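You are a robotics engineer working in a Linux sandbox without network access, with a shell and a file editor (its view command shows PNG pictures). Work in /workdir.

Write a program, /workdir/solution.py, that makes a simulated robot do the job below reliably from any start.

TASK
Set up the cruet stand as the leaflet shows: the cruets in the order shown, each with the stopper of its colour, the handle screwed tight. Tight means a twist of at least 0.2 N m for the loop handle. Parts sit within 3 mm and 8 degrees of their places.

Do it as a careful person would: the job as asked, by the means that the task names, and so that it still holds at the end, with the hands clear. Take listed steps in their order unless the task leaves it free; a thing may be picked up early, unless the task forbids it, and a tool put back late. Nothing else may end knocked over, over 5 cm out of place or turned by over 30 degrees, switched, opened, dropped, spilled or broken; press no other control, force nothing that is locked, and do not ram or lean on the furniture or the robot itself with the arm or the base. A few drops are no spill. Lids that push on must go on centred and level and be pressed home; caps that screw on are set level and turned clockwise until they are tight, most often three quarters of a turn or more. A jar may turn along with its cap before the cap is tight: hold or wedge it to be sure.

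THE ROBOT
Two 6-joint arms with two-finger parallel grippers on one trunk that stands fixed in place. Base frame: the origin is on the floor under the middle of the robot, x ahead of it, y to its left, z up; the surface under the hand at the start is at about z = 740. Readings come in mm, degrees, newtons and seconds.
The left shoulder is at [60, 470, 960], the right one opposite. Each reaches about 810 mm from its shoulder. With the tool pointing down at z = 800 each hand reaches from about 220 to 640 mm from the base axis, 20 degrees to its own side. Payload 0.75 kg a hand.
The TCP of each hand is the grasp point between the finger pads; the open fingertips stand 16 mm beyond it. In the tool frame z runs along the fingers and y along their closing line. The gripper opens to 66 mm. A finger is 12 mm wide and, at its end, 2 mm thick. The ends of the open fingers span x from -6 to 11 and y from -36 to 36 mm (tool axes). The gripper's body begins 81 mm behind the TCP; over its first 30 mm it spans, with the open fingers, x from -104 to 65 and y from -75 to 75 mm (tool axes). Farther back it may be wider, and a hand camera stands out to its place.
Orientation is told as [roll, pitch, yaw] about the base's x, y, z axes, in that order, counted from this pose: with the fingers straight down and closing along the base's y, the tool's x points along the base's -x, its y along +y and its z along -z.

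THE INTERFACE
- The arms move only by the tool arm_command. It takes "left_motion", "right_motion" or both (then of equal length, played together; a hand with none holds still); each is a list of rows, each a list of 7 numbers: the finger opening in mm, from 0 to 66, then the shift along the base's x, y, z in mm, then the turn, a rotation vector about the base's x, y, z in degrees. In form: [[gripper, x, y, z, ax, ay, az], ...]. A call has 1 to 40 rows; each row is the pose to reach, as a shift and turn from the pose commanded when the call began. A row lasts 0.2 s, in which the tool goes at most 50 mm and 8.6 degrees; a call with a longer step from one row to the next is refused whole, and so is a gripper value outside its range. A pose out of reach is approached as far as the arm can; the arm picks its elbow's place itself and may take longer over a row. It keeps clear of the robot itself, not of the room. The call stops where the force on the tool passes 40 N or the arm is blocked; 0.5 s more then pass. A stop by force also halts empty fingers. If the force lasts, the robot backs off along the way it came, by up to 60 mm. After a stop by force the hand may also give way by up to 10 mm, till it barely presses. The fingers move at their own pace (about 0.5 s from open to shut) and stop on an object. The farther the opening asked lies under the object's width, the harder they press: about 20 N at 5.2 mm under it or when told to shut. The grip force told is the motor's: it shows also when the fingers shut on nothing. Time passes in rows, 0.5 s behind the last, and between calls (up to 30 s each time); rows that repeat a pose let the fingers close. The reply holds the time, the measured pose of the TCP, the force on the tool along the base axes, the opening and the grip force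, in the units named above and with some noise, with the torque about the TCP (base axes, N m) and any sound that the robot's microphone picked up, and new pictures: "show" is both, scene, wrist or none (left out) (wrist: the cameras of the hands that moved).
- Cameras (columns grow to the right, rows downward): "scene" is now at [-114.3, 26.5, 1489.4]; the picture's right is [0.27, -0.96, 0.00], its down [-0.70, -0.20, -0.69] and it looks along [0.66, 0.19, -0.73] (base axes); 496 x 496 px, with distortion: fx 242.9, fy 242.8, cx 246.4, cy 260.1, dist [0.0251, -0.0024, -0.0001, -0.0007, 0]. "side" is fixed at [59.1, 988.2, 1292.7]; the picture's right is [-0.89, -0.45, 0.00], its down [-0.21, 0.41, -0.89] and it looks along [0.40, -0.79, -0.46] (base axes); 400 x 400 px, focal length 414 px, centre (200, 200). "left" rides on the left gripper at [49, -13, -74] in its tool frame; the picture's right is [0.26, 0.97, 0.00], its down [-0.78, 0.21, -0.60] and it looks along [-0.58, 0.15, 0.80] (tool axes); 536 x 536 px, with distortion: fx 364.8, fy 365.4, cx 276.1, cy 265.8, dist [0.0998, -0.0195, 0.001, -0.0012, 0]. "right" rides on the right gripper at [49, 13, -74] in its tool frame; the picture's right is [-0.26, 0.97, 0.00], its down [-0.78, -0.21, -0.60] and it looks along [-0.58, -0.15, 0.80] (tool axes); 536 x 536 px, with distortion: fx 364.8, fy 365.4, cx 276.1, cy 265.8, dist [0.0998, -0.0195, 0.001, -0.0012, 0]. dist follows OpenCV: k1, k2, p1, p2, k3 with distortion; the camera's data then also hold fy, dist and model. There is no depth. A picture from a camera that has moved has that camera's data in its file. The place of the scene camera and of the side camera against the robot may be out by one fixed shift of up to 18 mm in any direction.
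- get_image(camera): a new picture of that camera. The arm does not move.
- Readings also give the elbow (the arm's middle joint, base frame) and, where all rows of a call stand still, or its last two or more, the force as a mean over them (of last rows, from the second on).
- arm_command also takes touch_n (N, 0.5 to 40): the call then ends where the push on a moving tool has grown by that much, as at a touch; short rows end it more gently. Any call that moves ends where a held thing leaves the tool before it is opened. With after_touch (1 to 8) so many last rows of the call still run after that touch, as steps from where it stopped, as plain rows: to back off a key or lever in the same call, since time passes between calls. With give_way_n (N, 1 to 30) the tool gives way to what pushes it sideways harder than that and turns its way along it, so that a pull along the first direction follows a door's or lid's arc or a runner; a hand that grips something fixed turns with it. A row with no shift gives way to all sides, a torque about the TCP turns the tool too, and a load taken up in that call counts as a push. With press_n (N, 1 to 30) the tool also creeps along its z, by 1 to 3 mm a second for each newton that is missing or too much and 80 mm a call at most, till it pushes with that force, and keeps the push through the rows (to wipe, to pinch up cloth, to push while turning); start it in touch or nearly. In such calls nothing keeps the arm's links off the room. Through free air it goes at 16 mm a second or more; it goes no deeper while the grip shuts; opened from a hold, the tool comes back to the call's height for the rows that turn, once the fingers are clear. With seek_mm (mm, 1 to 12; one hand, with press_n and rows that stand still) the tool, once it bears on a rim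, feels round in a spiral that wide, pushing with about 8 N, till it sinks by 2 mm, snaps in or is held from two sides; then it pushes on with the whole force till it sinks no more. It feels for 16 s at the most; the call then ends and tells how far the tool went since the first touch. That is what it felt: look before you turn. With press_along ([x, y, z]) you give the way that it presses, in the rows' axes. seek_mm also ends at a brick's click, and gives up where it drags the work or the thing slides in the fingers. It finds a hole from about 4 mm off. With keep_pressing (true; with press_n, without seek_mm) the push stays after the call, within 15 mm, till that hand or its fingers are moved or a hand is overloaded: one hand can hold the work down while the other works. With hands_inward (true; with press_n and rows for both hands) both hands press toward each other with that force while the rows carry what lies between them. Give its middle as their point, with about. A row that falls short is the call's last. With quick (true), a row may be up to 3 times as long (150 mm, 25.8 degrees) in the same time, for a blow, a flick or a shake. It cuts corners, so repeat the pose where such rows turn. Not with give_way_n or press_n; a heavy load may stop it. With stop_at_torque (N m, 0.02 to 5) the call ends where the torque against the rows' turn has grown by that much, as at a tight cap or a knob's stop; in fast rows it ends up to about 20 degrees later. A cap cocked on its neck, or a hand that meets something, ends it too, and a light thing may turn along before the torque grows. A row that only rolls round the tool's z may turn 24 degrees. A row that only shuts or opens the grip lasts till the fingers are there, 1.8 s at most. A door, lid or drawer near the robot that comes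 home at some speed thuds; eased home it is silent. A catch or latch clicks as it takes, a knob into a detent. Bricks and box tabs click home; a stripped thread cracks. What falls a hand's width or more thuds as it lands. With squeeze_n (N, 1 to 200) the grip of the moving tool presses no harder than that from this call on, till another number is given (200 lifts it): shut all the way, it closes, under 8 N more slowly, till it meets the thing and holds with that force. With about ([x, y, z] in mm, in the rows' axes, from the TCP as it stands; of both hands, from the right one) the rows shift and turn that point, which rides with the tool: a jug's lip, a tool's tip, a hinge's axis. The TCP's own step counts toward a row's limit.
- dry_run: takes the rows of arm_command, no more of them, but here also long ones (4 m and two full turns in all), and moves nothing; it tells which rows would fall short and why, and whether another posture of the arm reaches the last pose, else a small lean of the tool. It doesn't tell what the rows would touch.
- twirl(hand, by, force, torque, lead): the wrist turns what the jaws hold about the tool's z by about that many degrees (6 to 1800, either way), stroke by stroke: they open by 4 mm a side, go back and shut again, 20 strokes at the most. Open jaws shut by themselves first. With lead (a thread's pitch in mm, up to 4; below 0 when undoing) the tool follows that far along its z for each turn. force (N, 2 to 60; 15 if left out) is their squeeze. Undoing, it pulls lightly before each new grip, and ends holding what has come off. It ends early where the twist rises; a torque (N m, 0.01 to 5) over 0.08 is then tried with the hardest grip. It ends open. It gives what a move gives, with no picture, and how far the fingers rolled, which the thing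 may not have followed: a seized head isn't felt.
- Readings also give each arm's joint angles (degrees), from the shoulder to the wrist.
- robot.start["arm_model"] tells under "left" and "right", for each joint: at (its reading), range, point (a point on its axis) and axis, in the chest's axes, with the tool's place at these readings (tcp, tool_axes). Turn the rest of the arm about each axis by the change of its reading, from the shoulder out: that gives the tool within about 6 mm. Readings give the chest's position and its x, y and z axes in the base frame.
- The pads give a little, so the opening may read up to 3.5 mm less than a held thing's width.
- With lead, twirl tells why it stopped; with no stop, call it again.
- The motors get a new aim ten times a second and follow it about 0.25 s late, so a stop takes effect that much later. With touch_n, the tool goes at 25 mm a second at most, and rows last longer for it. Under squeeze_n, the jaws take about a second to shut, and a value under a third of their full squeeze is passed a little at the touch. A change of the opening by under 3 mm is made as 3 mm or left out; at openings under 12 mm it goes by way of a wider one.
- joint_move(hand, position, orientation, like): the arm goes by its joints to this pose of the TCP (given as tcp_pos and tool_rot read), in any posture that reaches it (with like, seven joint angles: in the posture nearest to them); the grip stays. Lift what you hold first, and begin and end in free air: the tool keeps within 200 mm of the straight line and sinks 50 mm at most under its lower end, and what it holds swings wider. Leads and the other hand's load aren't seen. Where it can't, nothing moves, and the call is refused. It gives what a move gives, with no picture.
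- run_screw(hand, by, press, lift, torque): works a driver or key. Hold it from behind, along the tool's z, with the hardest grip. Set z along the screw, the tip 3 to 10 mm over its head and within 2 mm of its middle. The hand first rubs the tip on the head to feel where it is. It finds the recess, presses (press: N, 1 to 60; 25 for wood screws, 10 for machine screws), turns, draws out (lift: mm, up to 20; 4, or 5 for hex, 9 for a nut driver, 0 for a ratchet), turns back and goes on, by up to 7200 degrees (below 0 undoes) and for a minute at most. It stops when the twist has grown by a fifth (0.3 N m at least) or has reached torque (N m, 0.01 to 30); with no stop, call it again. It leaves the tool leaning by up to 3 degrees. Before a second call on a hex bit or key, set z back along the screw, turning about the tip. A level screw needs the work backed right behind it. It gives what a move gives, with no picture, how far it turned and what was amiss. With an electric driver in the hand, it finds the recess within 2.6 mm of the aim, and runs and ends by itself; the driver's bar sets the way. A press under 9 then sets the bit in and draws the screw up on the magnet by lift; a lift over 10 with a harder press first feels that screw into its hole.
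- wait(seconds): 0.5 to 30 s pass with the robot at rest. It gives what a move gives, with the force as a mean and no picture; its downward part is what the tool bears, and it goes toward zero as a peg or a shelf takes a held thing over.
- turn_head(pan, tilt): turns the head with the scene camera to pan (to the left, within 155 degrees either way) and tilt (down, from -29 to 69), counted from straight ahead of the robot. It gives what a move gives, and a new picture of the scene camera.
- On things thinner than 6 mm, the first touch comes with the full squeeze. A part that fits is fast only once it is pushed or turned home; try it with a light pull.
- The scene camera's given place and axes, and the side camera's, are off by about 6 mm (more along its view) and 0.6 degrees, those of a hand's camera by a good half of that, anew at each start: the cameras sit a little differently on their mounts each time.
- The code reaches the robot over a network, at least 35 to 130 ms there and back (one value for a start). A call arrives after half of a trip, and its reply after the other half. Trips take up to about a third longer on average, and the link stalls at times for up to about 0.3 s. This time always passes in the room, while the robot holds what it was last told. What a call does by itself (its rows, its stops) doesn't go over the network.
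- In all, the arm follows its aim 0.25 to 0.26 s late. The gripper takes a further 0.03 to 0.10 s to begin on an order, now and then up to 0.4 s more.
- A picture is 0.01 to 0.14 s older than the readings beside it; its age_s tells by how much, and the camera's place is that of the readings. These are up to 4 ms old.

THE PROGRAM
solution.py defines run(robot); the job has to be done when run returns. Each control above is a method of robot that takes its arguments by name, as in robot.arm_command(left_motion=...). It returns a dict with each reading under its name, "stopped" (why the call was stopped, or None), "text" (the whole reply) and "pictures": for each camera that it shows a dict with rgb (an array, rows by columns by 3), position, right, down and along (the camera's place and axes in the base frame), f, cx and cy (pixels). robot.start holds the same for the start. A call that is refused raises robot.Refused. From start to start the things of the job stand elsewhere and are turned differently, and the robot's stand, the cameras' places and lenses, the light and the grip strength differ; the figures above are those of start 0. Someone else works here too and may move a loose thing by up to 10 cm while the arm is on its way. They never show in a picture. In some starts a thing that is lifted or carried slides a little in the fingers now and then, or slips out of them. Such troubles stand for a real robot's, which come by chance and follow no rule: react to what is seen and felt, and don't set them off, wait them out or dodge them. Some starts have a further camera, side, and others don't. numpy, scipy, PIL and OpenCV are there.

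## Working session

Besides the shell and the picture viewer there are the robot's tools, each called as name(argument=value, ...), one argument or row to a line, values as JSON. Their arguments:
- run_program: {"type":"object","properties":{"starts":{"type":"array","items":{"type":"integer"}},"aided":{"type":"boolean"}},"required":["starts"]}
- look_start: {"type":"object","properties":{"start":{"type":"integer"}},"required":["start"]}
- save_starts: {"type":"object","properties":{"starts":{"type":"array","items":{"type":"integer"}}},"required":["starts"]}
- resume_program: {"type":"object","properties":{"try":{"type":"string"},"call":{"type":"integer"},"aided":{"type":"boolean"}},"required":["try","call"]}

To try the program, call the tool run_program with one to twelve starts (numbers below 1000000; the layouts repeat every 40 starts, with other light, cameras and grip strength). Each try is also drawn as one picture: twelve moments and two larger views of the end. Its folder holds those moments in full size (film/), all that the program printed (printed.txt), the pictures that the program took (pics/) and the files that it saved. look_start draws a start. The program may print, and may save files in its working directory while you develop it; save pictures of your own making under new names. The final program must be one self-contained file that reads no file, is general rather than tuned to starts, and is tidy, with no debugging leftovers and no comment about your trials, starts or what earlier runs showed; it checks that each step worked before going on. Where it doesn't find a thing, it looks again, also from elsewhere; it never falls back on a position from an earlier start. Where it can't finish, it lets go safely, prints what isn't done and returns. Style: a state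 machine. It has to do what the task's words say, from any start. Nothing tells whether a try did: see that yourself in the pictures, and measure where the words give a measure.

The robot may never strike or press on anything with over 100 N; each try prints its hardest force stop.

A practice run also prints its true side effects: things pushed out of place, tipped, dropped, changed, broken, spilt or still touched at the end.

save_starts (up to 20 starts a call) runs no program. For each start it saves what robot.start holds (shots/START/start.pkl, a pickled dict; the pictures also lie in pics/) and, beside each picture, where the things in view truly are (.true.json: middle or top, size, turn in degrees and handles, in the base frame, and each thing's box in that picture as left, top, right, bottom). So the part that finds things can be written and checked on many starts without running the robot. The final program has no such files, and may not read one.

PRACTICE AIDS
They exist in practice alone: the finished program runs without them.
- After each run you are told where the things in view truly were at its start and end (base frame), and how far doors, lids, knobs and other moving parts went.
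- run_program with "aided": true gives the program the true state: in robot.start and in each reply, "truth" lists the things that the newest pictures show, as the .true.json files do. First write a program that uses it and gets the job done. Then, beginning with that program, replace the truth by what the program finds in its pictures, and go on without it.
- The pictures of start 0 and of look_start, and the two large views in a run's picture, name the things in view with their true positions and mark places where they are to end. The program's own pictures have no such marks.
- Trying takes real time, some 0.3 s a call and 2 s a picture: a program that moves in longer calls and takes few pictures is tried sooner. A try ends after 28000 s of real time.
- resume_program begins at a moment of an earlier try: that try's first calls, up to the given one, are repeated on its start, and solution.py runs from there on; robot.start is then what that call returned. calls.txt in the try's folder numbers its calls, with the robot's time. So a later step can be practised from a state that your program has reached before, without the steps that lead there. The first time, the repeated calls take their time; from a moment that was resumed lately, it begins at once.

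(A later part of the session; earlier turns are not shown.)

View /workdir/v/a.jpg

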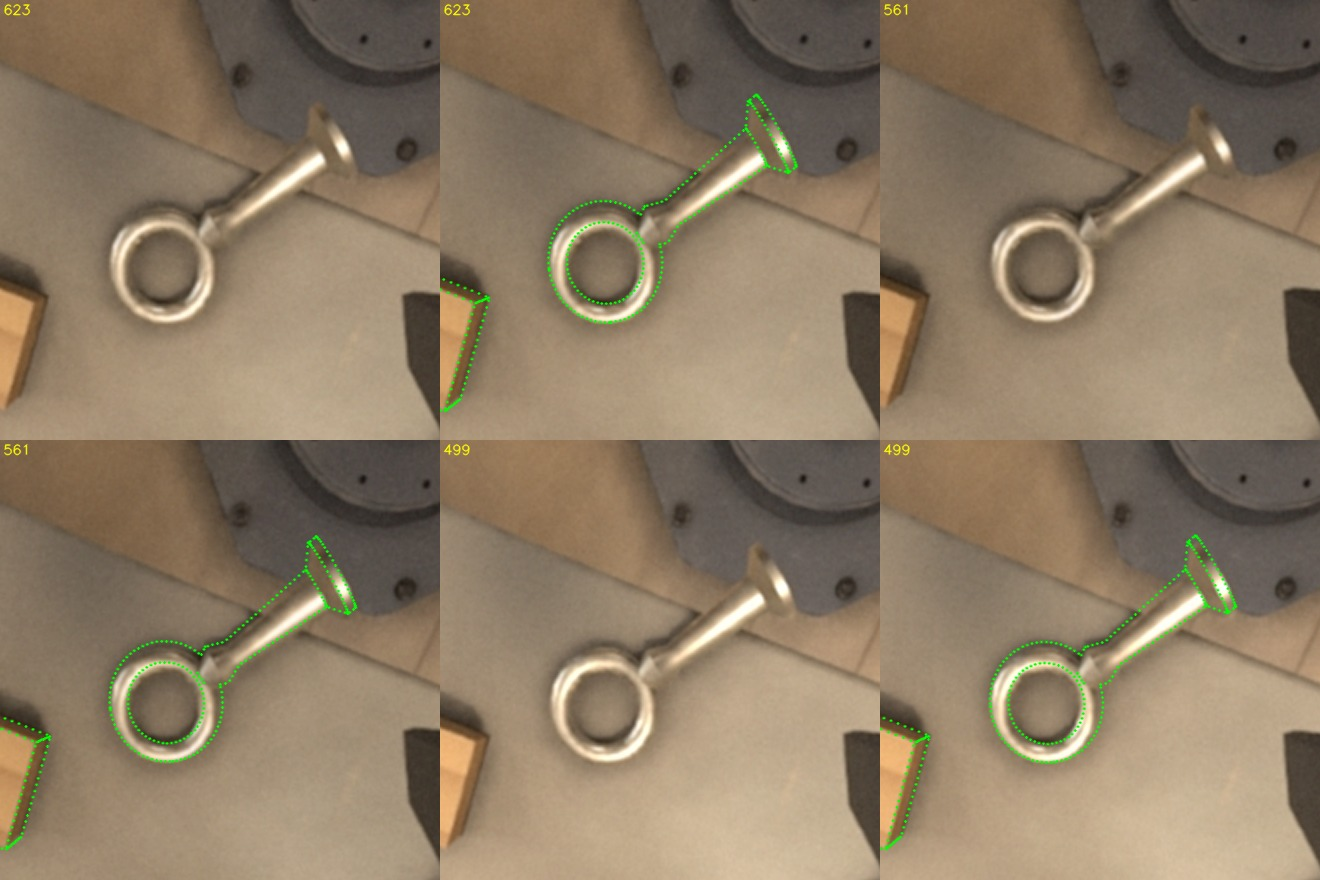

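```bash
cd /workdir && wc -l src/*.py && cat src/a_geom.py src/b_solids.py src/c_parts.py src/d_view.py
```

```text
   158 src/a_geom.py
   156 src/b_solids.py
    76 src/c_parts.py
   173 src/d_view.py
   192 src/e_arm.py
   102 src/f_world.py
   156 src/g_find.py
   252 src/h_scene.py
   269 src/i_plan.py
   579 src/j_job.py
  2113 total
import collections
import contextlib
import functools
import itertools

import cv2
import numpy as np
from scipy import ndimage
from scipy.spatial import ConvexHull
from scipy.spatial.distance import cdist
from scipy.spatial.transform import Rotation

# ---------------------------------------------------------------- geometry

UP = np.array([0.0, 0.0, 1.0])
TOOL_DOWN = np.diag([-1.0, 1.0, -1.0])


def unit(v):
    v = np.asarray(v, float)
    return v / np.maximum(np.linalg.norm(v, axis=-1, keepdims=True), 1e-12)


def norm(v):
    return float(np.linalg.norm(v))


def wrap(angle, period=360.0):
    return (angle + period / 2) % period - period / 2


def rot(vector):
    """Rotation matrix of a rotation vector in degrees."""
    return cv2.Rodrigues(np.radians(np.asarray(vector, float)))[0]


def rotvec(matrix):
    return Rotation.from_matrix(matrix).as_rotvec(degrees=True)


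def rot_axis(index, angle):
    c, s = np.cos(np.radians(angle)), np.sin(np.radians(angle))
    i, j = (index + 1) % 3, (index + 2) % 3
    matrix = np.eye(3)
    matrix[i, i], matrix[i, j], matrix[j, i], matrix[j, j] = c, -s, s, c
    return matrix


def swing(a, b):
    """The least rotation that takes direction a to direction b."""
    axis = np.cross(unit(a), unit(b))
    return rot(unit(axis) * np.degrees(np.arctan2(norm(axis), unit(a) @ unit(b))))


def angle_between(a, b):
    return float(np.degrees(np.arccos(np.clip(unit(a) @ unit(b), -1, 1))))


def heading(v):
    return float(np.degrees(np.arctan2(v[1], v[0])))


def direction(angle):
    return rot_axis(2, angle)[:, 0]


class Pose:
    """A rigid placement: rotation R and position p."""

    def __init__(self, p=(0, 0, 0), R=None):
        self.p = np.array(p, float)
        self.R = np.eye(3) if R is None else np.array(R, float)

    def __matmul__(self, other):
        return Pose(self.p + self.R @ other.p, self.R @ other.R)

    def __call__(self, points):
        return np.asarray(points, float) @ self.R.T + self.p

    @property
    def axis(self):
        return self.R[:, 2]

    def inverse(self):
        return Pose(-self.R.T @ self.p, self.R.T)

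    def shifted(self, shift):
        return Pose(self.p + shift, self.R)

    def raised(self, height):
        return self.shifted(UP * height)

    def turned(self, turn, about=None):
        about = self.p if about is None else about
        return Pose(about + turn @ (self.p - about), turn @ self.R)

    def toward(self, other, share):
        return Pose(self.p + share * (other.p - self.p), rot(share * rotvec(other.R @ self.R.T)) @ self.R)


def tool_axes(yaw, tilt=0.0):
    """Fingers down, closing line level, leaning by tilt so that they point along the heading yaw."""
    return rot_axis(2, yaw) @ rot_axis(1, -tilt) @ TOOL_DOWN


# ---------------------------------------------------------------- kinematics

UPPER_ARM = np.array([60.0, 0.0, 300.0])
FOREARM, HAND = 300.0, 199.7
FLANGE_TO_TOOL = np.array([[0.0, 0, 1], [0, 1, 0], [-1, 0, 0]])
JOINT_LOW = np.array([-175.0, -104, 2, -175, -105, -175])
JOINT_HIGH = np.array([175.0, 70, 152, 175, 126, 175])


class Chain:
    """The six joints of one arm."""

    def __init__(self, side):
        self.sign = -1.0 if side == "left" else 1.0
        self.shoulder = np.array([60.0, -470.0 * self.sign, 960.0])

    def links(self, q):
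        """Each joint's point and axis, and the tool's pose."""
        R1 = rot_axis(2, self.sign * q[0])
        R2 = R1 @ rot_axis(1, q[1])
        R3 = R2 @ rot_axis(1, q[2] - 90)
        R5 = R3 @ rot_axis(0, self.sign * q[3]) @ rot_axis(1, q[4])
        R6 = R5 @ rot_axis(0, self.sign * q[5])
        elbow = self.shoulder + R2 @ UPPER_ARM
        wrist = elbow + R3[:, 0] * FOREARM
        points = np.array([self.shoulder, self.shoulder, elbow, wrist, wrist, wrist])
        axes = np.array([self.sign * UP, R1[:, 1], R1[:, 1], self.sign * R3[:, 0], R5[:, 1], self.sign * R5[:, 0]])
        return points, axes, Pose(wrist + R6[:, 0] * HAND, R6 @ FLANGE_TO_TOOL)

    def forward(self, q):
        return self.links(q)[2]

    def inverse(self, pose, near=None):
        """Joint angles for a tool pose (wrist bent forward, or as in near); None out of reach."""
        d = pose.p - HAND * pose.axis - self.shoulder
        radius, span, upper = np.hypot(d[0], d[1]), norm(d), norm(UPPER_ARM)
        if not 60 < span < upper + FOREARM - 0.05:
            return None
        lift = np.arccos((upper ** 2 + span ** 2 - FOREARM ** 2) / (2 * upper * span))
        bend = np.arccos((upper ** 2 + FOREARM ** 2 - span ** 2) / (2 * upper * FOREARM))
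        offset = np.degrees(np.arctan2(UPPER_ARM[0], UPPER_ARM[2]))
        q = np.zeros(6)
        q[0] = self.sign * heading(d)
        q[1] = 90 - np.degrees(np.arctan2(d[2], radius) + lift) - offset
        q[2] = 180 - np.degrees(bend) + offset
        M = (rot_axis(2, self.sign * q[0]) @ rot_axis(1, q[1] + q[2] - 90)).T @ pose.R @ FLANGE_TO_TOOL.T
        q[3] = self.sign * np.degrees(np.arctan2(M[1, 0], -M[2, 0]))
        q[4] = np.degrees(np.arccos(np.clip(M[0, 0], -1, 1)))
        q[5] = self.sign * np.degrees(np.arctan2(M[0, 1], M[0, 2]))
        if near is None:
            return q
        options = [q, q * [1, 1, 1, 1, -1, 1] + [0, 0, 0, 180, 0, 180]]
        return min((near + wrap(o - near) for o in options), key=lambda o: norm(o - near))


# ---------------------------------------------------------------- solids and their edges

class Lathe:
    """A solid of revolution. The profile (radius, height) runs anticlockwise; creases are its drawn corners."""

    CELL = 0.25

    def __init__(self, profile, creases=(), place=None, spacing=2.5):
        self.profile = np.array(profile, float)
        self.place = place or Pose()
        r, z = self.profile.T
        self.low, self.size = z.min(), np.array([r.max(), np.ptp(z)])
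        self.centre = self.place([0, 0, self.low + self.size[1] / 2])
        self.reach = float(np.hypot(self.size[0], self.size[1] / 2))
        self.section = np.zeros((self.size[::-1] / self.CELL + 4).astype(int), np.uint8)
        outline = (self.profile - [0, self.low]) / self.CELL + [0, 1]
        cv2.fillPoly(self.section, [np.round(outline * 16).astype(np.int32)], 1, shift=4)
        self.section = cv2.erode(self.section, np.ones((3, 3), np.uint8)).astype(bool)
        step = np.roll(self.profile, -1, 0) - self.profile
        corners = [(k, a) for k in range(len(r)) if r[k] > 0
                   for a in np.linspace(0, 2 * np.pi, int(2 * np.pi * r[k] / spacing) + 4, endpoint=False)]
        counts = np.maximum(np.round(np.linalg.norm(step, axis=1) / spacing), 1).astype(int)
        sides = [(k, (i + 0.5) / n, s) for k, n in enumerate(counts) if r[k] + np.roll(r, -1)[k] > 0
                 for i in range(n) for s in (-1, 1)]
        self.corner, self.corner_angle = np.array([c[0] for c in corners]), np.array([c[1] for c in corners])
        self.side, self.side_share, self.side_sign = (np.array(column) for column in zip(*sides))
        self.crease = np.isin(self.corner, list(creases))

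    def edges(self, eye):
        """Points and tangents of the edges, and which of them are drawn for an eye at this place."""
        eye = self.place.inverse()(eye)
        distance, bearing = max(np.hypot(eye[0], eye[1]), 1e-6), np.arctan2(eye[1], eye[0])
        step = np.roll(self.profile, -1, 0) - self.profile
        normal = unit(step[:, ::-1] * [1, -1])

        def spun(rz, angle):
            return np.c_[rz[:, 0] * np.cos(angle), rz[:, 0] * np.sin(angle), rz[:, 1]]

        k, angle = self.corner, self.corner_angle
        points = spun(self.profile[k], angle)
        before, after = spun(normal[k - 1], angle), spun(normal[k], angle)
        front_before, front_after = ((before * (eye - points)).sum(1) > 0), ((after * (eye - points)).sum(1) > 0)
        convex = (normal[k - 1] * step[k]).sum(1) < 0
        drawn = ((front_before != front_after) & convex) | (self.crease & front_before & front_after)
        rims = points, np.c_[-np.sin(angle), np.cos(angle), 0 * angle], drawn

        k = self.side
        rz = self.profile[k] + step[k] * self.side_share[:, None]
        slope = normal[k, 1] / np.where(abs(normal[k, 0]) < 1e-9, 1e-9, normal[k, 0])
        cosine = (rz[:, 0] - slope * (eye[2] - rz[:, 1])) / distance
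        angle = bearing + self.side_sign * np.arccos(np.clip(cosine, -1, 1))
        limbs = spun(rz, angle), spun(unit(step[k]), angle), (abs(cosine) < 1) & (normal[k, 0] > 0)

        points, tangents, drawn = (np.concatenate(pair) for pair in zip(rims, limbs))
        return self.place(points), tangents @ self.place.R.T, drawn

    def pieces(self):
        """Sets of points whose convex hulls together make up the solid's surface."""
        angles = np.arange(20) * np.pi / 10
        circles = [self.place(np.c_[r * np.cos(angles), r * np.sin(angles), z + 0 * angles]) for r, z in self.profile]
        return [np.r_[a, b] for a, b in zip(circles, circles[1:])]

    def hides(self, eye, points):
        hidden = np.zeros(len(points), bool)
        length = np.linalg.norm(points - eye, axis=1)
        rays = (points - eye) / length[:, None]
        middle = rays @ (self.centre - eye)
        half = np.sqrt(np.maximum(self.reach ** 2 - norm(self.centre - eye) ** 2 + middle ** 2, 0))
        first, last = middle - half, np.minimum(middle + half, length - 0.3)
        near = (half > 0) & (last > first)
        if near.any():
            depth = first[near, None] + (last - first)[near, None] * np.linspace(0, 1, 32)
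            local = self.place.inverse()(eye) + (rays[near] @ self.place.R)[:, None] * depth[..., None]
            rows = np.clip((local[..., 2] - self.low) / self.CELL + 1.5, 0, self.section.shape[0] - 1).astype(int)
            columns = np.minimum(np.hypot(local[..., 0], local[..., 1]) / self.CELL + 0.5, self.section.shape[1] - 1)
            hidden[near] = self.section[rows, columns.astype(int)].any(1)
        return hidden


class Wire:
    """Straight edges, each from one point to another."""

    def __init__(self, segments, spacing=1.5):
        self.segments = np.array(segments, float)
        counts = np.linalg.norm(self.segments[:, 1] - self.segments[:, 0], axis=1) // spacing + 1
        self.index = np.repeat(np.arange(len(counts)), counts.astype(int))
        self.share = np.concatenate([(np.arange(n) + 0.5) / n for n in counts])[:, None]

    def edges(self, eye):
        a, b = self.segments[self.index, 0], self.segments[self.index, 1]
        return a + self.share * (b - a), unit(b - a), np.ones(len(a), bool)

    def pieces(self):
        return []

    def hides(self, eye, points):
        return np.zeros(len(points), bool)


class Convex(Wire):
    """The convex hull of some corners, with the given straight edges."""

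    def __init__(self, corners, segments=None, spacing=1.5):
        super().__init__([corners[:2]] if segments is None else segments, spacing)
        self.corners, self.planes = corners, ConvexHull(corners).equations

    def pieces(self):
        return [np.linspace(self.corners[:, None], self.corners[None], 7).reshape(-1, 3)]

    def hides(self, eye, points):
        start = self.planes[:, :3] @ eye + self.planes[:, 3] + 0.15
        rate = (points - eye) @ self.planes[:, :3].T
        cross = -start / np.where(abs(rate) < 1e-9, 1e-9, rate)
        return np.where(rate < 0, cross, 0).max(1) < np.where(rate >= 0, cross, 1).min(1)


class Placed:
    """A shape at a pose, as one of the solids of a larger shape."""

    def __init__(self, shape, pose):
        self.shape, self.pose, self.back = shape, pose, pose.inverse()

    def edges(self, eye):
        points, tangents, drawn = self.shape.edges(self.back(eye))
        return self.pose(points), tangents @ self.pose.R.T, drawn

    def pieces(self):
        return [self.pose(piece) for piece in self.shape.pieces]

    def hides(self, eye, points):
        return self.shape.hides(self.back(eye), self.back(points))


class Shape:
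    """A rigid thing made of solids, with its middle so high on its z axis."""

    def __init__(self, solids, middle):
        self.solids, self.middle = solids, np.array([0.0, 0.0, middle])
        self.pieces = [piece for solid in solids for piece in solid.pieces()]
        self.area = np.ptp(np.concatenate(self.pieces), axis=0)[1:].prod()

    def edges(self, eye):
        return [np.concatenate(column) for column in zip(*(solid.edges(eye) for solid in self.solids))]

    def hides(self, eye, points):
        return np.any([solid.hides(eye, points) for solid in self.solids], axis=0)


def square(side, height):
    return np.array([[x * side / 2, y * side / 2, height] for x, y in ((1, 1), (-1, 1), (-1, -1), (1, -1))])


def loop_of(corners):
    return list(zip(corners, np.roll(corners, -1, 0)))


# ---------------------------------------------------------------- the parts and the fingers (mm)

TABLE = 740.0
DISC_TOP, FRAME_SEAT, POST_TOP, HANDLE_SEAT, STUD_TOP = 15.0, 41.5, 62.3, 63.6, 77.0
RING_OFFSET, RING_HEIGHT, HUB_HEIGHT = 33.0, 8.2, 22.0
CRUET_HEIGHT, PEG_LENGTH, BLOCK_HEIGHT = 90.0, 13.7, 24.0
LOOP_CENTRE, LOOP_RADIUS, LOOP_TUBE = 77.0, 19.0, 3.7
PLAN_VIEW_HEIGHT, PLAN_VIEW_SETBACK, LEAFLET_HEIGHT = 62.0, 33.0, 270.0
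RINGS = [np.array([x * RING_OFFSET, y * RING_OFFSET, 0]) for x, y in ((1, 1), (1, -1), (-1, -1), (-1, 1))]  # clockwise


def make_box(low, high, spacing):
    return Convex(np.r_[low, high], loop_of(low) + loop_of(high) + list(zip(low, high)), spacing)


POST = make_box(square(9.5, FRAME_SEAT), square(9.5, POST_TOP), 1.0)
POST_ANY_WAY = Convex(np.concatenate([POST.corners @ rot_axis(2, yaw) for yaw in (0, 30, 60)]), [(UP * 45, UP * 50)])


def make_stand(post):
    return Shape([
        post,
        Lathe([(0, 0), (72.3, 0), (73.4, 12.6), (72.2, DISC_TOP), (0, DISC_TOP)], [2, 3], spacing=4),
        Lathe([(0, DISC_TOP), (13, DISC_TOP), (8, 20.8), (8, 38.4), (11.1, 39.4), (11.1, FRAME_SEAT), (0, FRAME_SEAT)],
              [1, 5], spacing=2),
        Lathe([(0, POST_TOP), (2.6, POST_TOP), (2.6, 76.4), (2, STUD_TOP), (0, STUD_TOP)], spacing=1.5)], 40)


def make_frame():
    ring = [(19.8, 0), (23.5, 0), (23.5, RING_HEIGHT), (21, RING_HEIGHT), (19.8, 6.7)]
    hub = [(0, 0), (11.6, 0), (11.6, 21.4), (11, HUB_HEIGHT), (0, HUB_HEIGHT)]
    return Shape([Lathe(ring, [2, 3], Pose(centre), spacing=3) for centre in RINGS]
                 + [Lathe(hub, [3], spacing=2), Wire(loop_of(square(10.1, HUB_HEIGHT + 0.01)))], 10)


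def make_cruet():
    return Shape([Lathe([(0, 0), (16.8, 0), (18.6, 2.7), (18.6, 51.7), (16.6, 60.4), (9.9, 69.3), (9.8, 73.5),
                         (9.8, 84.9), (11.2, 88), (11.2, CRUET_HEIGHT), (7.1, CRUET_HEIGHT), (6, 88.8), (6, 70),
                         (0, 70)], [9, 11], spacing=2)], 50)


def make_stopper():
    return Shape([Lathe([(0, 0), (4.5, 0), (5.3, 1.3), (5.3, PEG_LENGTH), (8.7, PEG_LENGTH), (8.7, 15.7), (5.4, 16.6),
                         (10.2, 20.8), (10.2, 31), (4, 38), (2.9, 39.5), (0, 39.5)], [9, 10], spacing=1.2)], 20)


def make_handle():
    angles = np.arange(16) * np.pi / 8
    stem = [(3, 0), (13.9, 0), (13.9, 3.1), (7.3, 8.1), (5, 45.1), (7.9, 52.2), (4.2, 59.6), (0, 59.6), (0, 12), (3, 12)]
    tube = np.c_[LOOP_RADIUS + LOOP_TUBE * np.cos(angles), LOOP_TUBE * np.sin(angles)]
    return Shape([Lathe(stem, [0, 1, 2, 3], spacing=2),
                  Lathe(tube, place=Pose([0, 0, LOOP_CENTRE], rot_axis(1, 90)), spacing=2)], 50)


def make_block():
    return Shape([make_box(square(1, 0) * [200, 45, 1], square(1, BLOCK_HEIGHT) * [200, 45, 1], 3.0)], 12)


SHAPES = {"stand": make_stand(POST_ANY_WAY), "frame": make_frame(), "cruet": make_cruet(), "stopper": make_stopper(),
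          "handle": make_handle(), "block": make_block()}

FINGER_TIP = np.array([[8.8, -0.15, 16], [-1.2, -0.15, 16], [8.8, 1.35, 16], [-1.2, 1.35, 16]])
FINGER_BACK = np.array([[24, 5.35, -45], [-22.1, 5.35, -45], [21.3, 27.15, -45], [-22.1, 27.15, -45]])


def make_fingers(opening, swell=0.0):
    """The two wedges in the tool's frame, grown by swell on every side."""
    grow = swell * np.array([[1, -1, 1], [-1, -1, 1], [1, 1, 1], [-1, 1, 1]])
    wedges = []
    for side in (1, -1):
        tip, back = ((corners + grow + [0, opening / 2, 0]) * [1, side, 1] for corners in (FINGER_TIP, FINGER_BACK))
        drawn = [(tip[0], tip[1]), (tip[1], back[1]), (tip[2], tip[2] + 0.6 * (back[2] - tip[2]))]
        wedges.append(Convex(np.r_[tip, tip + 1.5 * (back - tip)], drawn))
    return Shape(wedges, 0)


# ---------------------------------------------------------------- pictures, and fitting shapes to them

def spread(shift, turn):
    """A covariance of a pose from its standard deviations in mm and degrees."""
    return np.diag(np.r_[np.ones(3) * shift, np.ones(3) * turn] ** 2)


def pose_change(old, new, shape):
    return np.r_[new(shape.middle) - old(shape.middle), rotvec(new.R @ old.R.T)]


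def changed_pose(pose, change, shape):
    return pose.turned(rot(change[3:]), pose(shape.middle)).shifted(change[:3])


class Sighting:
    """A shape fitted to a picture: its pose, what the edges alone say of it, and how well they bear it out."""

    def __init__(self, pose, information=np.zeros((6, 6)), pull=np.zeros(6), match=0.0, share=0.0, count=0):
        self.pose, self.information, self.pull = pose, information, pull
        self.match, self.share, self.count = match, share, count


class View:
    """One picture with its camera. Blockers are the (shape, pose) pairs that may hide what is looked for."""

    def __init__(self, picture, pose=None):
        u, _, vt = np.linalg.svd(np.array([picture["right"], picture["down"], picture["along"]], float).T)
        self.pose = pose or Pose(picture["position"], u @ vt)
        self.focal = np.array([picture["f"], picture.get("fy", picture["f"])])
        self.centre = np.array([picture["cx"], picture["cy"]])
        self.dist = np.array(picture.get("dist", np.zeros(5)), float)
        self.rgb = picture["rgb"]
        self.size = self.rgb.shape[0]
        self.smooth = cv2.GaussianBlur(self.rgb.astype(np.float32), (0, 0), 0.7)
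        soft = cv2.GaussianBlur(self.smooth, (0, 0), 0.8)
        gx, gy = cv2.Sobel(soft, -1, 1, 0) / 8, cv2.Sobel(soft, -1, 0, 1) / 8
        xx, xy, yy = (gx * gx).mean(2), (gx * gy).mean(2), (gy * gy).mean(2)
        self.grain = 3 * np.sqrt(np.percentile(xx + yy, 25)) + 0.3
        self.edge_maps = np.zeros((8, self.size, self.size), np.float32)
        for k in range(8):
            c, s = np.cos(k * np.pi / 8), np.sin(k * np.pi / 8)
            across = np.maximum(c * c * xx + 2 * c * s * xy + s * s * yy, 0)
            contrast = np.sqrt(across) - np.sqrt(np.maximum(xx + yy - across, 0))
            self.edge_maps[k] = cv2.GaussianBlur(contrast / (np.sqrt(xx + yy) + self.grain), (0, 0), 1.0)

    def project(self, points):
        local = (np.asarray(points, float) - self.pose.p) @ self.pose.R
        depth = np.maximum(local[..., 2], 1e-3)
        x, y = np.clip(local[..., 0] / depth, -1.6, 1.6), np.clip(local[..., 1] / depth, -1.6, 1.6)
        k1, k2, p1, p2, _ = self.dist
        r2 = x * x + y * y
        gain = 1 + k1 * r2 + k2 * r2 * r2
        return np.stack([x * gain + 2 * p1 * x * y + p2 * (r2 + 2 * x * x),
                         y * gain + p1 * (r2 + 2 * y * y) + 2 * p2 * x * y], -1) * self.focal + self.centre

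    def rays(self, pixels):
        matrix = np.array([[self.focal[0], 0, self.centre[0]], [0, self.focal[1], self.centre[1]], [0, 0, 1]])
        xy = cv2.undistortPoints(np.array(pixels, float).reshape(-1, 1, 2), matrix, self.dist)[:, 0]
        return unit(np.c_[xy, np.ones(len(xy))] @ self.pose.R.T)

    def on_level(self, pixels, height):
        rays = self.rays(pixels)
        return self.pose.p + rays * (height - self.pose.p[2]) / np.minimum(rays[:, 2:], -1e-3)

    def inside(self, pixels, border=4):
        return ((pixels >= border) & (pixels <= self.size - 1 - border)).all(-1)

    def sample(self, image, pixels):
        return cv2.remap(image, pixels.astype(np.float32), None, cv2.INTER_LINEAR, borderMode=cv2.BORDER_REPLICATE)

    def clear(self, points, blockers):
        """Which points the camera sees."""
        seen = self.inside(self.project(points))
        for shape, pose in blockers:
            if seen.any():
                back = pose.inverse()
                seen[seen] = ~shape.hides(back(self.pose.p), back(points[seen]))
        return seen

    def silhouette(self, bodies):
        """The pixels that these (shape, pose) pairs cover, holes and all."""
        mask = np.zeros((self.size, self.size), np.uint8)
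        for shape, pose in bodies:
            pixels = np.round(self.project(pose(np.concatenate(shape.pieces))) * 8).astype(np.int32)
            for piece in np.split(pixels, np.cumsum([len(piece) for piece in shape.pieces])[:-1]):
                cv2.fillConvexPoly(mask, cv2.convexHull(piece), 1, shift=3)
        return mask.astype(bool)

    def contour(self, shape, pose, blockers):
        """The edge points that show, their pixels and normals in the picture, and their share of all edges."""
        eye = pose.inverse()(self.pose.p)
        points, tangents, drawn = shape.edges(eye)
        drawn[drawn] = ~shape.hides(eye, points[drawn])
        points, tangents = pose(points[drawn]), tangents[drawn] @ pose.R.T
        seen = self.clear(points, blockers)
        pixels = self.project(points[seen])
        along = self.project(points[seen] + 0.1 * tangents[seen]) - pixels
        return points[seen], pixels, unit(along[:, ::-1] * [1, -1]), seen.sum() / max(len(seen), 1)

    def scores(self, pixels, normals):
        """How clearly an edge with that normal runs through each pixel, from -1 to 1."""
        bins = np.round(np.arctan2(normals[..., 1], normals[..., 0]) / np.pi * 8).astype(int) % 8
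        cells = np.clip(np.round(pixels).astype(int), 0, self.size - 1)
        return self.edge_maps[bins, cells[..., 1], cells[..., 0]]

    def slide(self, shape, pose, reach, blockers):
        """The pose moved across the picture, by up to reach mm, to where the most edges agree."""
        points, pixels, normals, _ = self.contour(shape, pose, blockers)
        if len(points) < 10:
            return pose
        middle = points.mean(0)
        radius = int(np.clip(reach * self.focal[0] / norm(middle - self.pose.p), 2, 80))
        maps = np.pad(self.edge_maps, ((0, 0), (radius, radius), (radius, radius)))
        bins = np.round(np.arctan2(normals[:, 1], normals[:, 0]) / np.pi * 8).astype(int) % 8
        steps = np.arange(-radius, radius + 1)
        total = -0.04 * len(points) * (steps[:, None] ** 2 + steps ** 2) / radius ** 2
        for (x, y), k in zip(np.round(pixels).astype(int), bins):
            total += maps[k, y:y + len(steps), x:x + len(steps)]
        y, x = np.unravel_index(total.argmax(), total.shape)
        pixel = self.project(middle)
        return pose.turned(swing(*self.rays([pixel, pixel + [steps[x], steps[y]]])), self.pose.p)

    def crossings(self, pixels, normals, length):
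        """Where edges cross each normal within length pixels, and a weight for each."""
        steps = np.arange(-length - 1.5, length + 1.6, 0.5)
        line = pixels[:, None] + steps[None, :, None] * normals[:, None]
        beside = (normals[:, ::-1] * [1, -1])[:, None]
        profile = np.mean([self.sample(self.smooth, line + a * beside) for a in (-1.2, 0, 1.2)], axis=0)
        slope = np.sqrt(((profile[:, 2:] - profile[:, :-2]) ** 2).mean(2))
        slope = ndimage.convolve1d(slope, [0.25, 0.5, 0.25], axis=1)
        a, b, c = slope[:, :-2], slope[:, 1:-1], slope[:, 2:]
        places = steps[2:-2] + 0.25 * np.clip((a - c) / np.minimum(a - 2 * b + c, -1e-6), -1, 1)
        strength = b * b / (b * b + self.grain ** 2) * np.sqrt(b / (b.max(1, keepdims=True) + 1e-6))
        return places, strength * ((b > a) & (b >= c))

    def fit(self, shape, expected, covariance, blockers, pose=None, lengths=(7, 4, 2.5)):
        """Refines a pose on the picture's edges, held to the expected pose as firmly as the covariance says."""
        pose, prior = pose or expected, np.linalg.inv(covariance)
        for length in lengths:
            points, pixels, normals, _ = self.contour(shape, pose, blockers)
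            if len(points) < 10:
                return Sighting(expected)
            places, strength = self.crossings(pixels, normals, length)
            rates = np.stack([((self.project(points + 0.1 * e) - pixels) * normals).sum(1) * 10 for e in np.eye(3)], 1)
            rates = np.c_[rates, np.radians(np.cross(points - pose(shape.middle), rates))]
            worth = min(1.0, 180 / norm(points.mean(0) - self.pose.p)) / 3
            so_far, change = pose_change(expected, pose, shape), np.zeros(6)
            for width in np.geomspace(length / 2, max(length / 6, 0.6), 8):
                votes = strength * np.exp(-0.5 * ((places - (rates @ change)[:, None]) / width) ** 2)
                weighted = rates.T * worth * votes.sum(1) / (votes.sum(1) + 0.15)
                information, pull = weighted @ rates, weighted @ ((votes * places).sum(1) / (votes.sum(1) + 1e-9))
                change = np.linalg.solve(information + prior, pull - prior @ so_far)
            pose = changed_pose(pose, change, shape)
        points, pixels, normals, share = self.contour(shape, pose, blockers)
        match = float(self.scores(pixels, normals).sum() / (len(points) + 5))
        return Sighting(pose, information, pull - information @ change, match, share, len(points))


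def find_mount(picture, tool, opening):
    """The hand camera's pose in the tool's frame, from where the open fingers show, and how well they match."""
    view, fingers = View(picture), make_fingers(opening)
    view.pose = tool.inverse() @ view.pose
    points, _, normals, _ = view.contour(fingers, Pose(), [])
    near_tip = points[:, 2] > -15
    steps = np.arange(-13, 13.1, 1.3)
    shifts = np.array(list(itertools.product(steps, repeat=3)))
    scores = view.scores(view.project(points[near_tip] + shifts[:, None]), normals[near_tip][None]).mean(1)
    best = Pose(shifts[np.argmax(scores - 0.0003 * (shifts ** 2).sum(1))])
    sighting = view.fit(fingers, Pose(), spread(3.5, 0.3), [], best, lengths=(10, 6, 4, 3))
    return sighting.pose.inverse() @ view.pose, sighting.match
```

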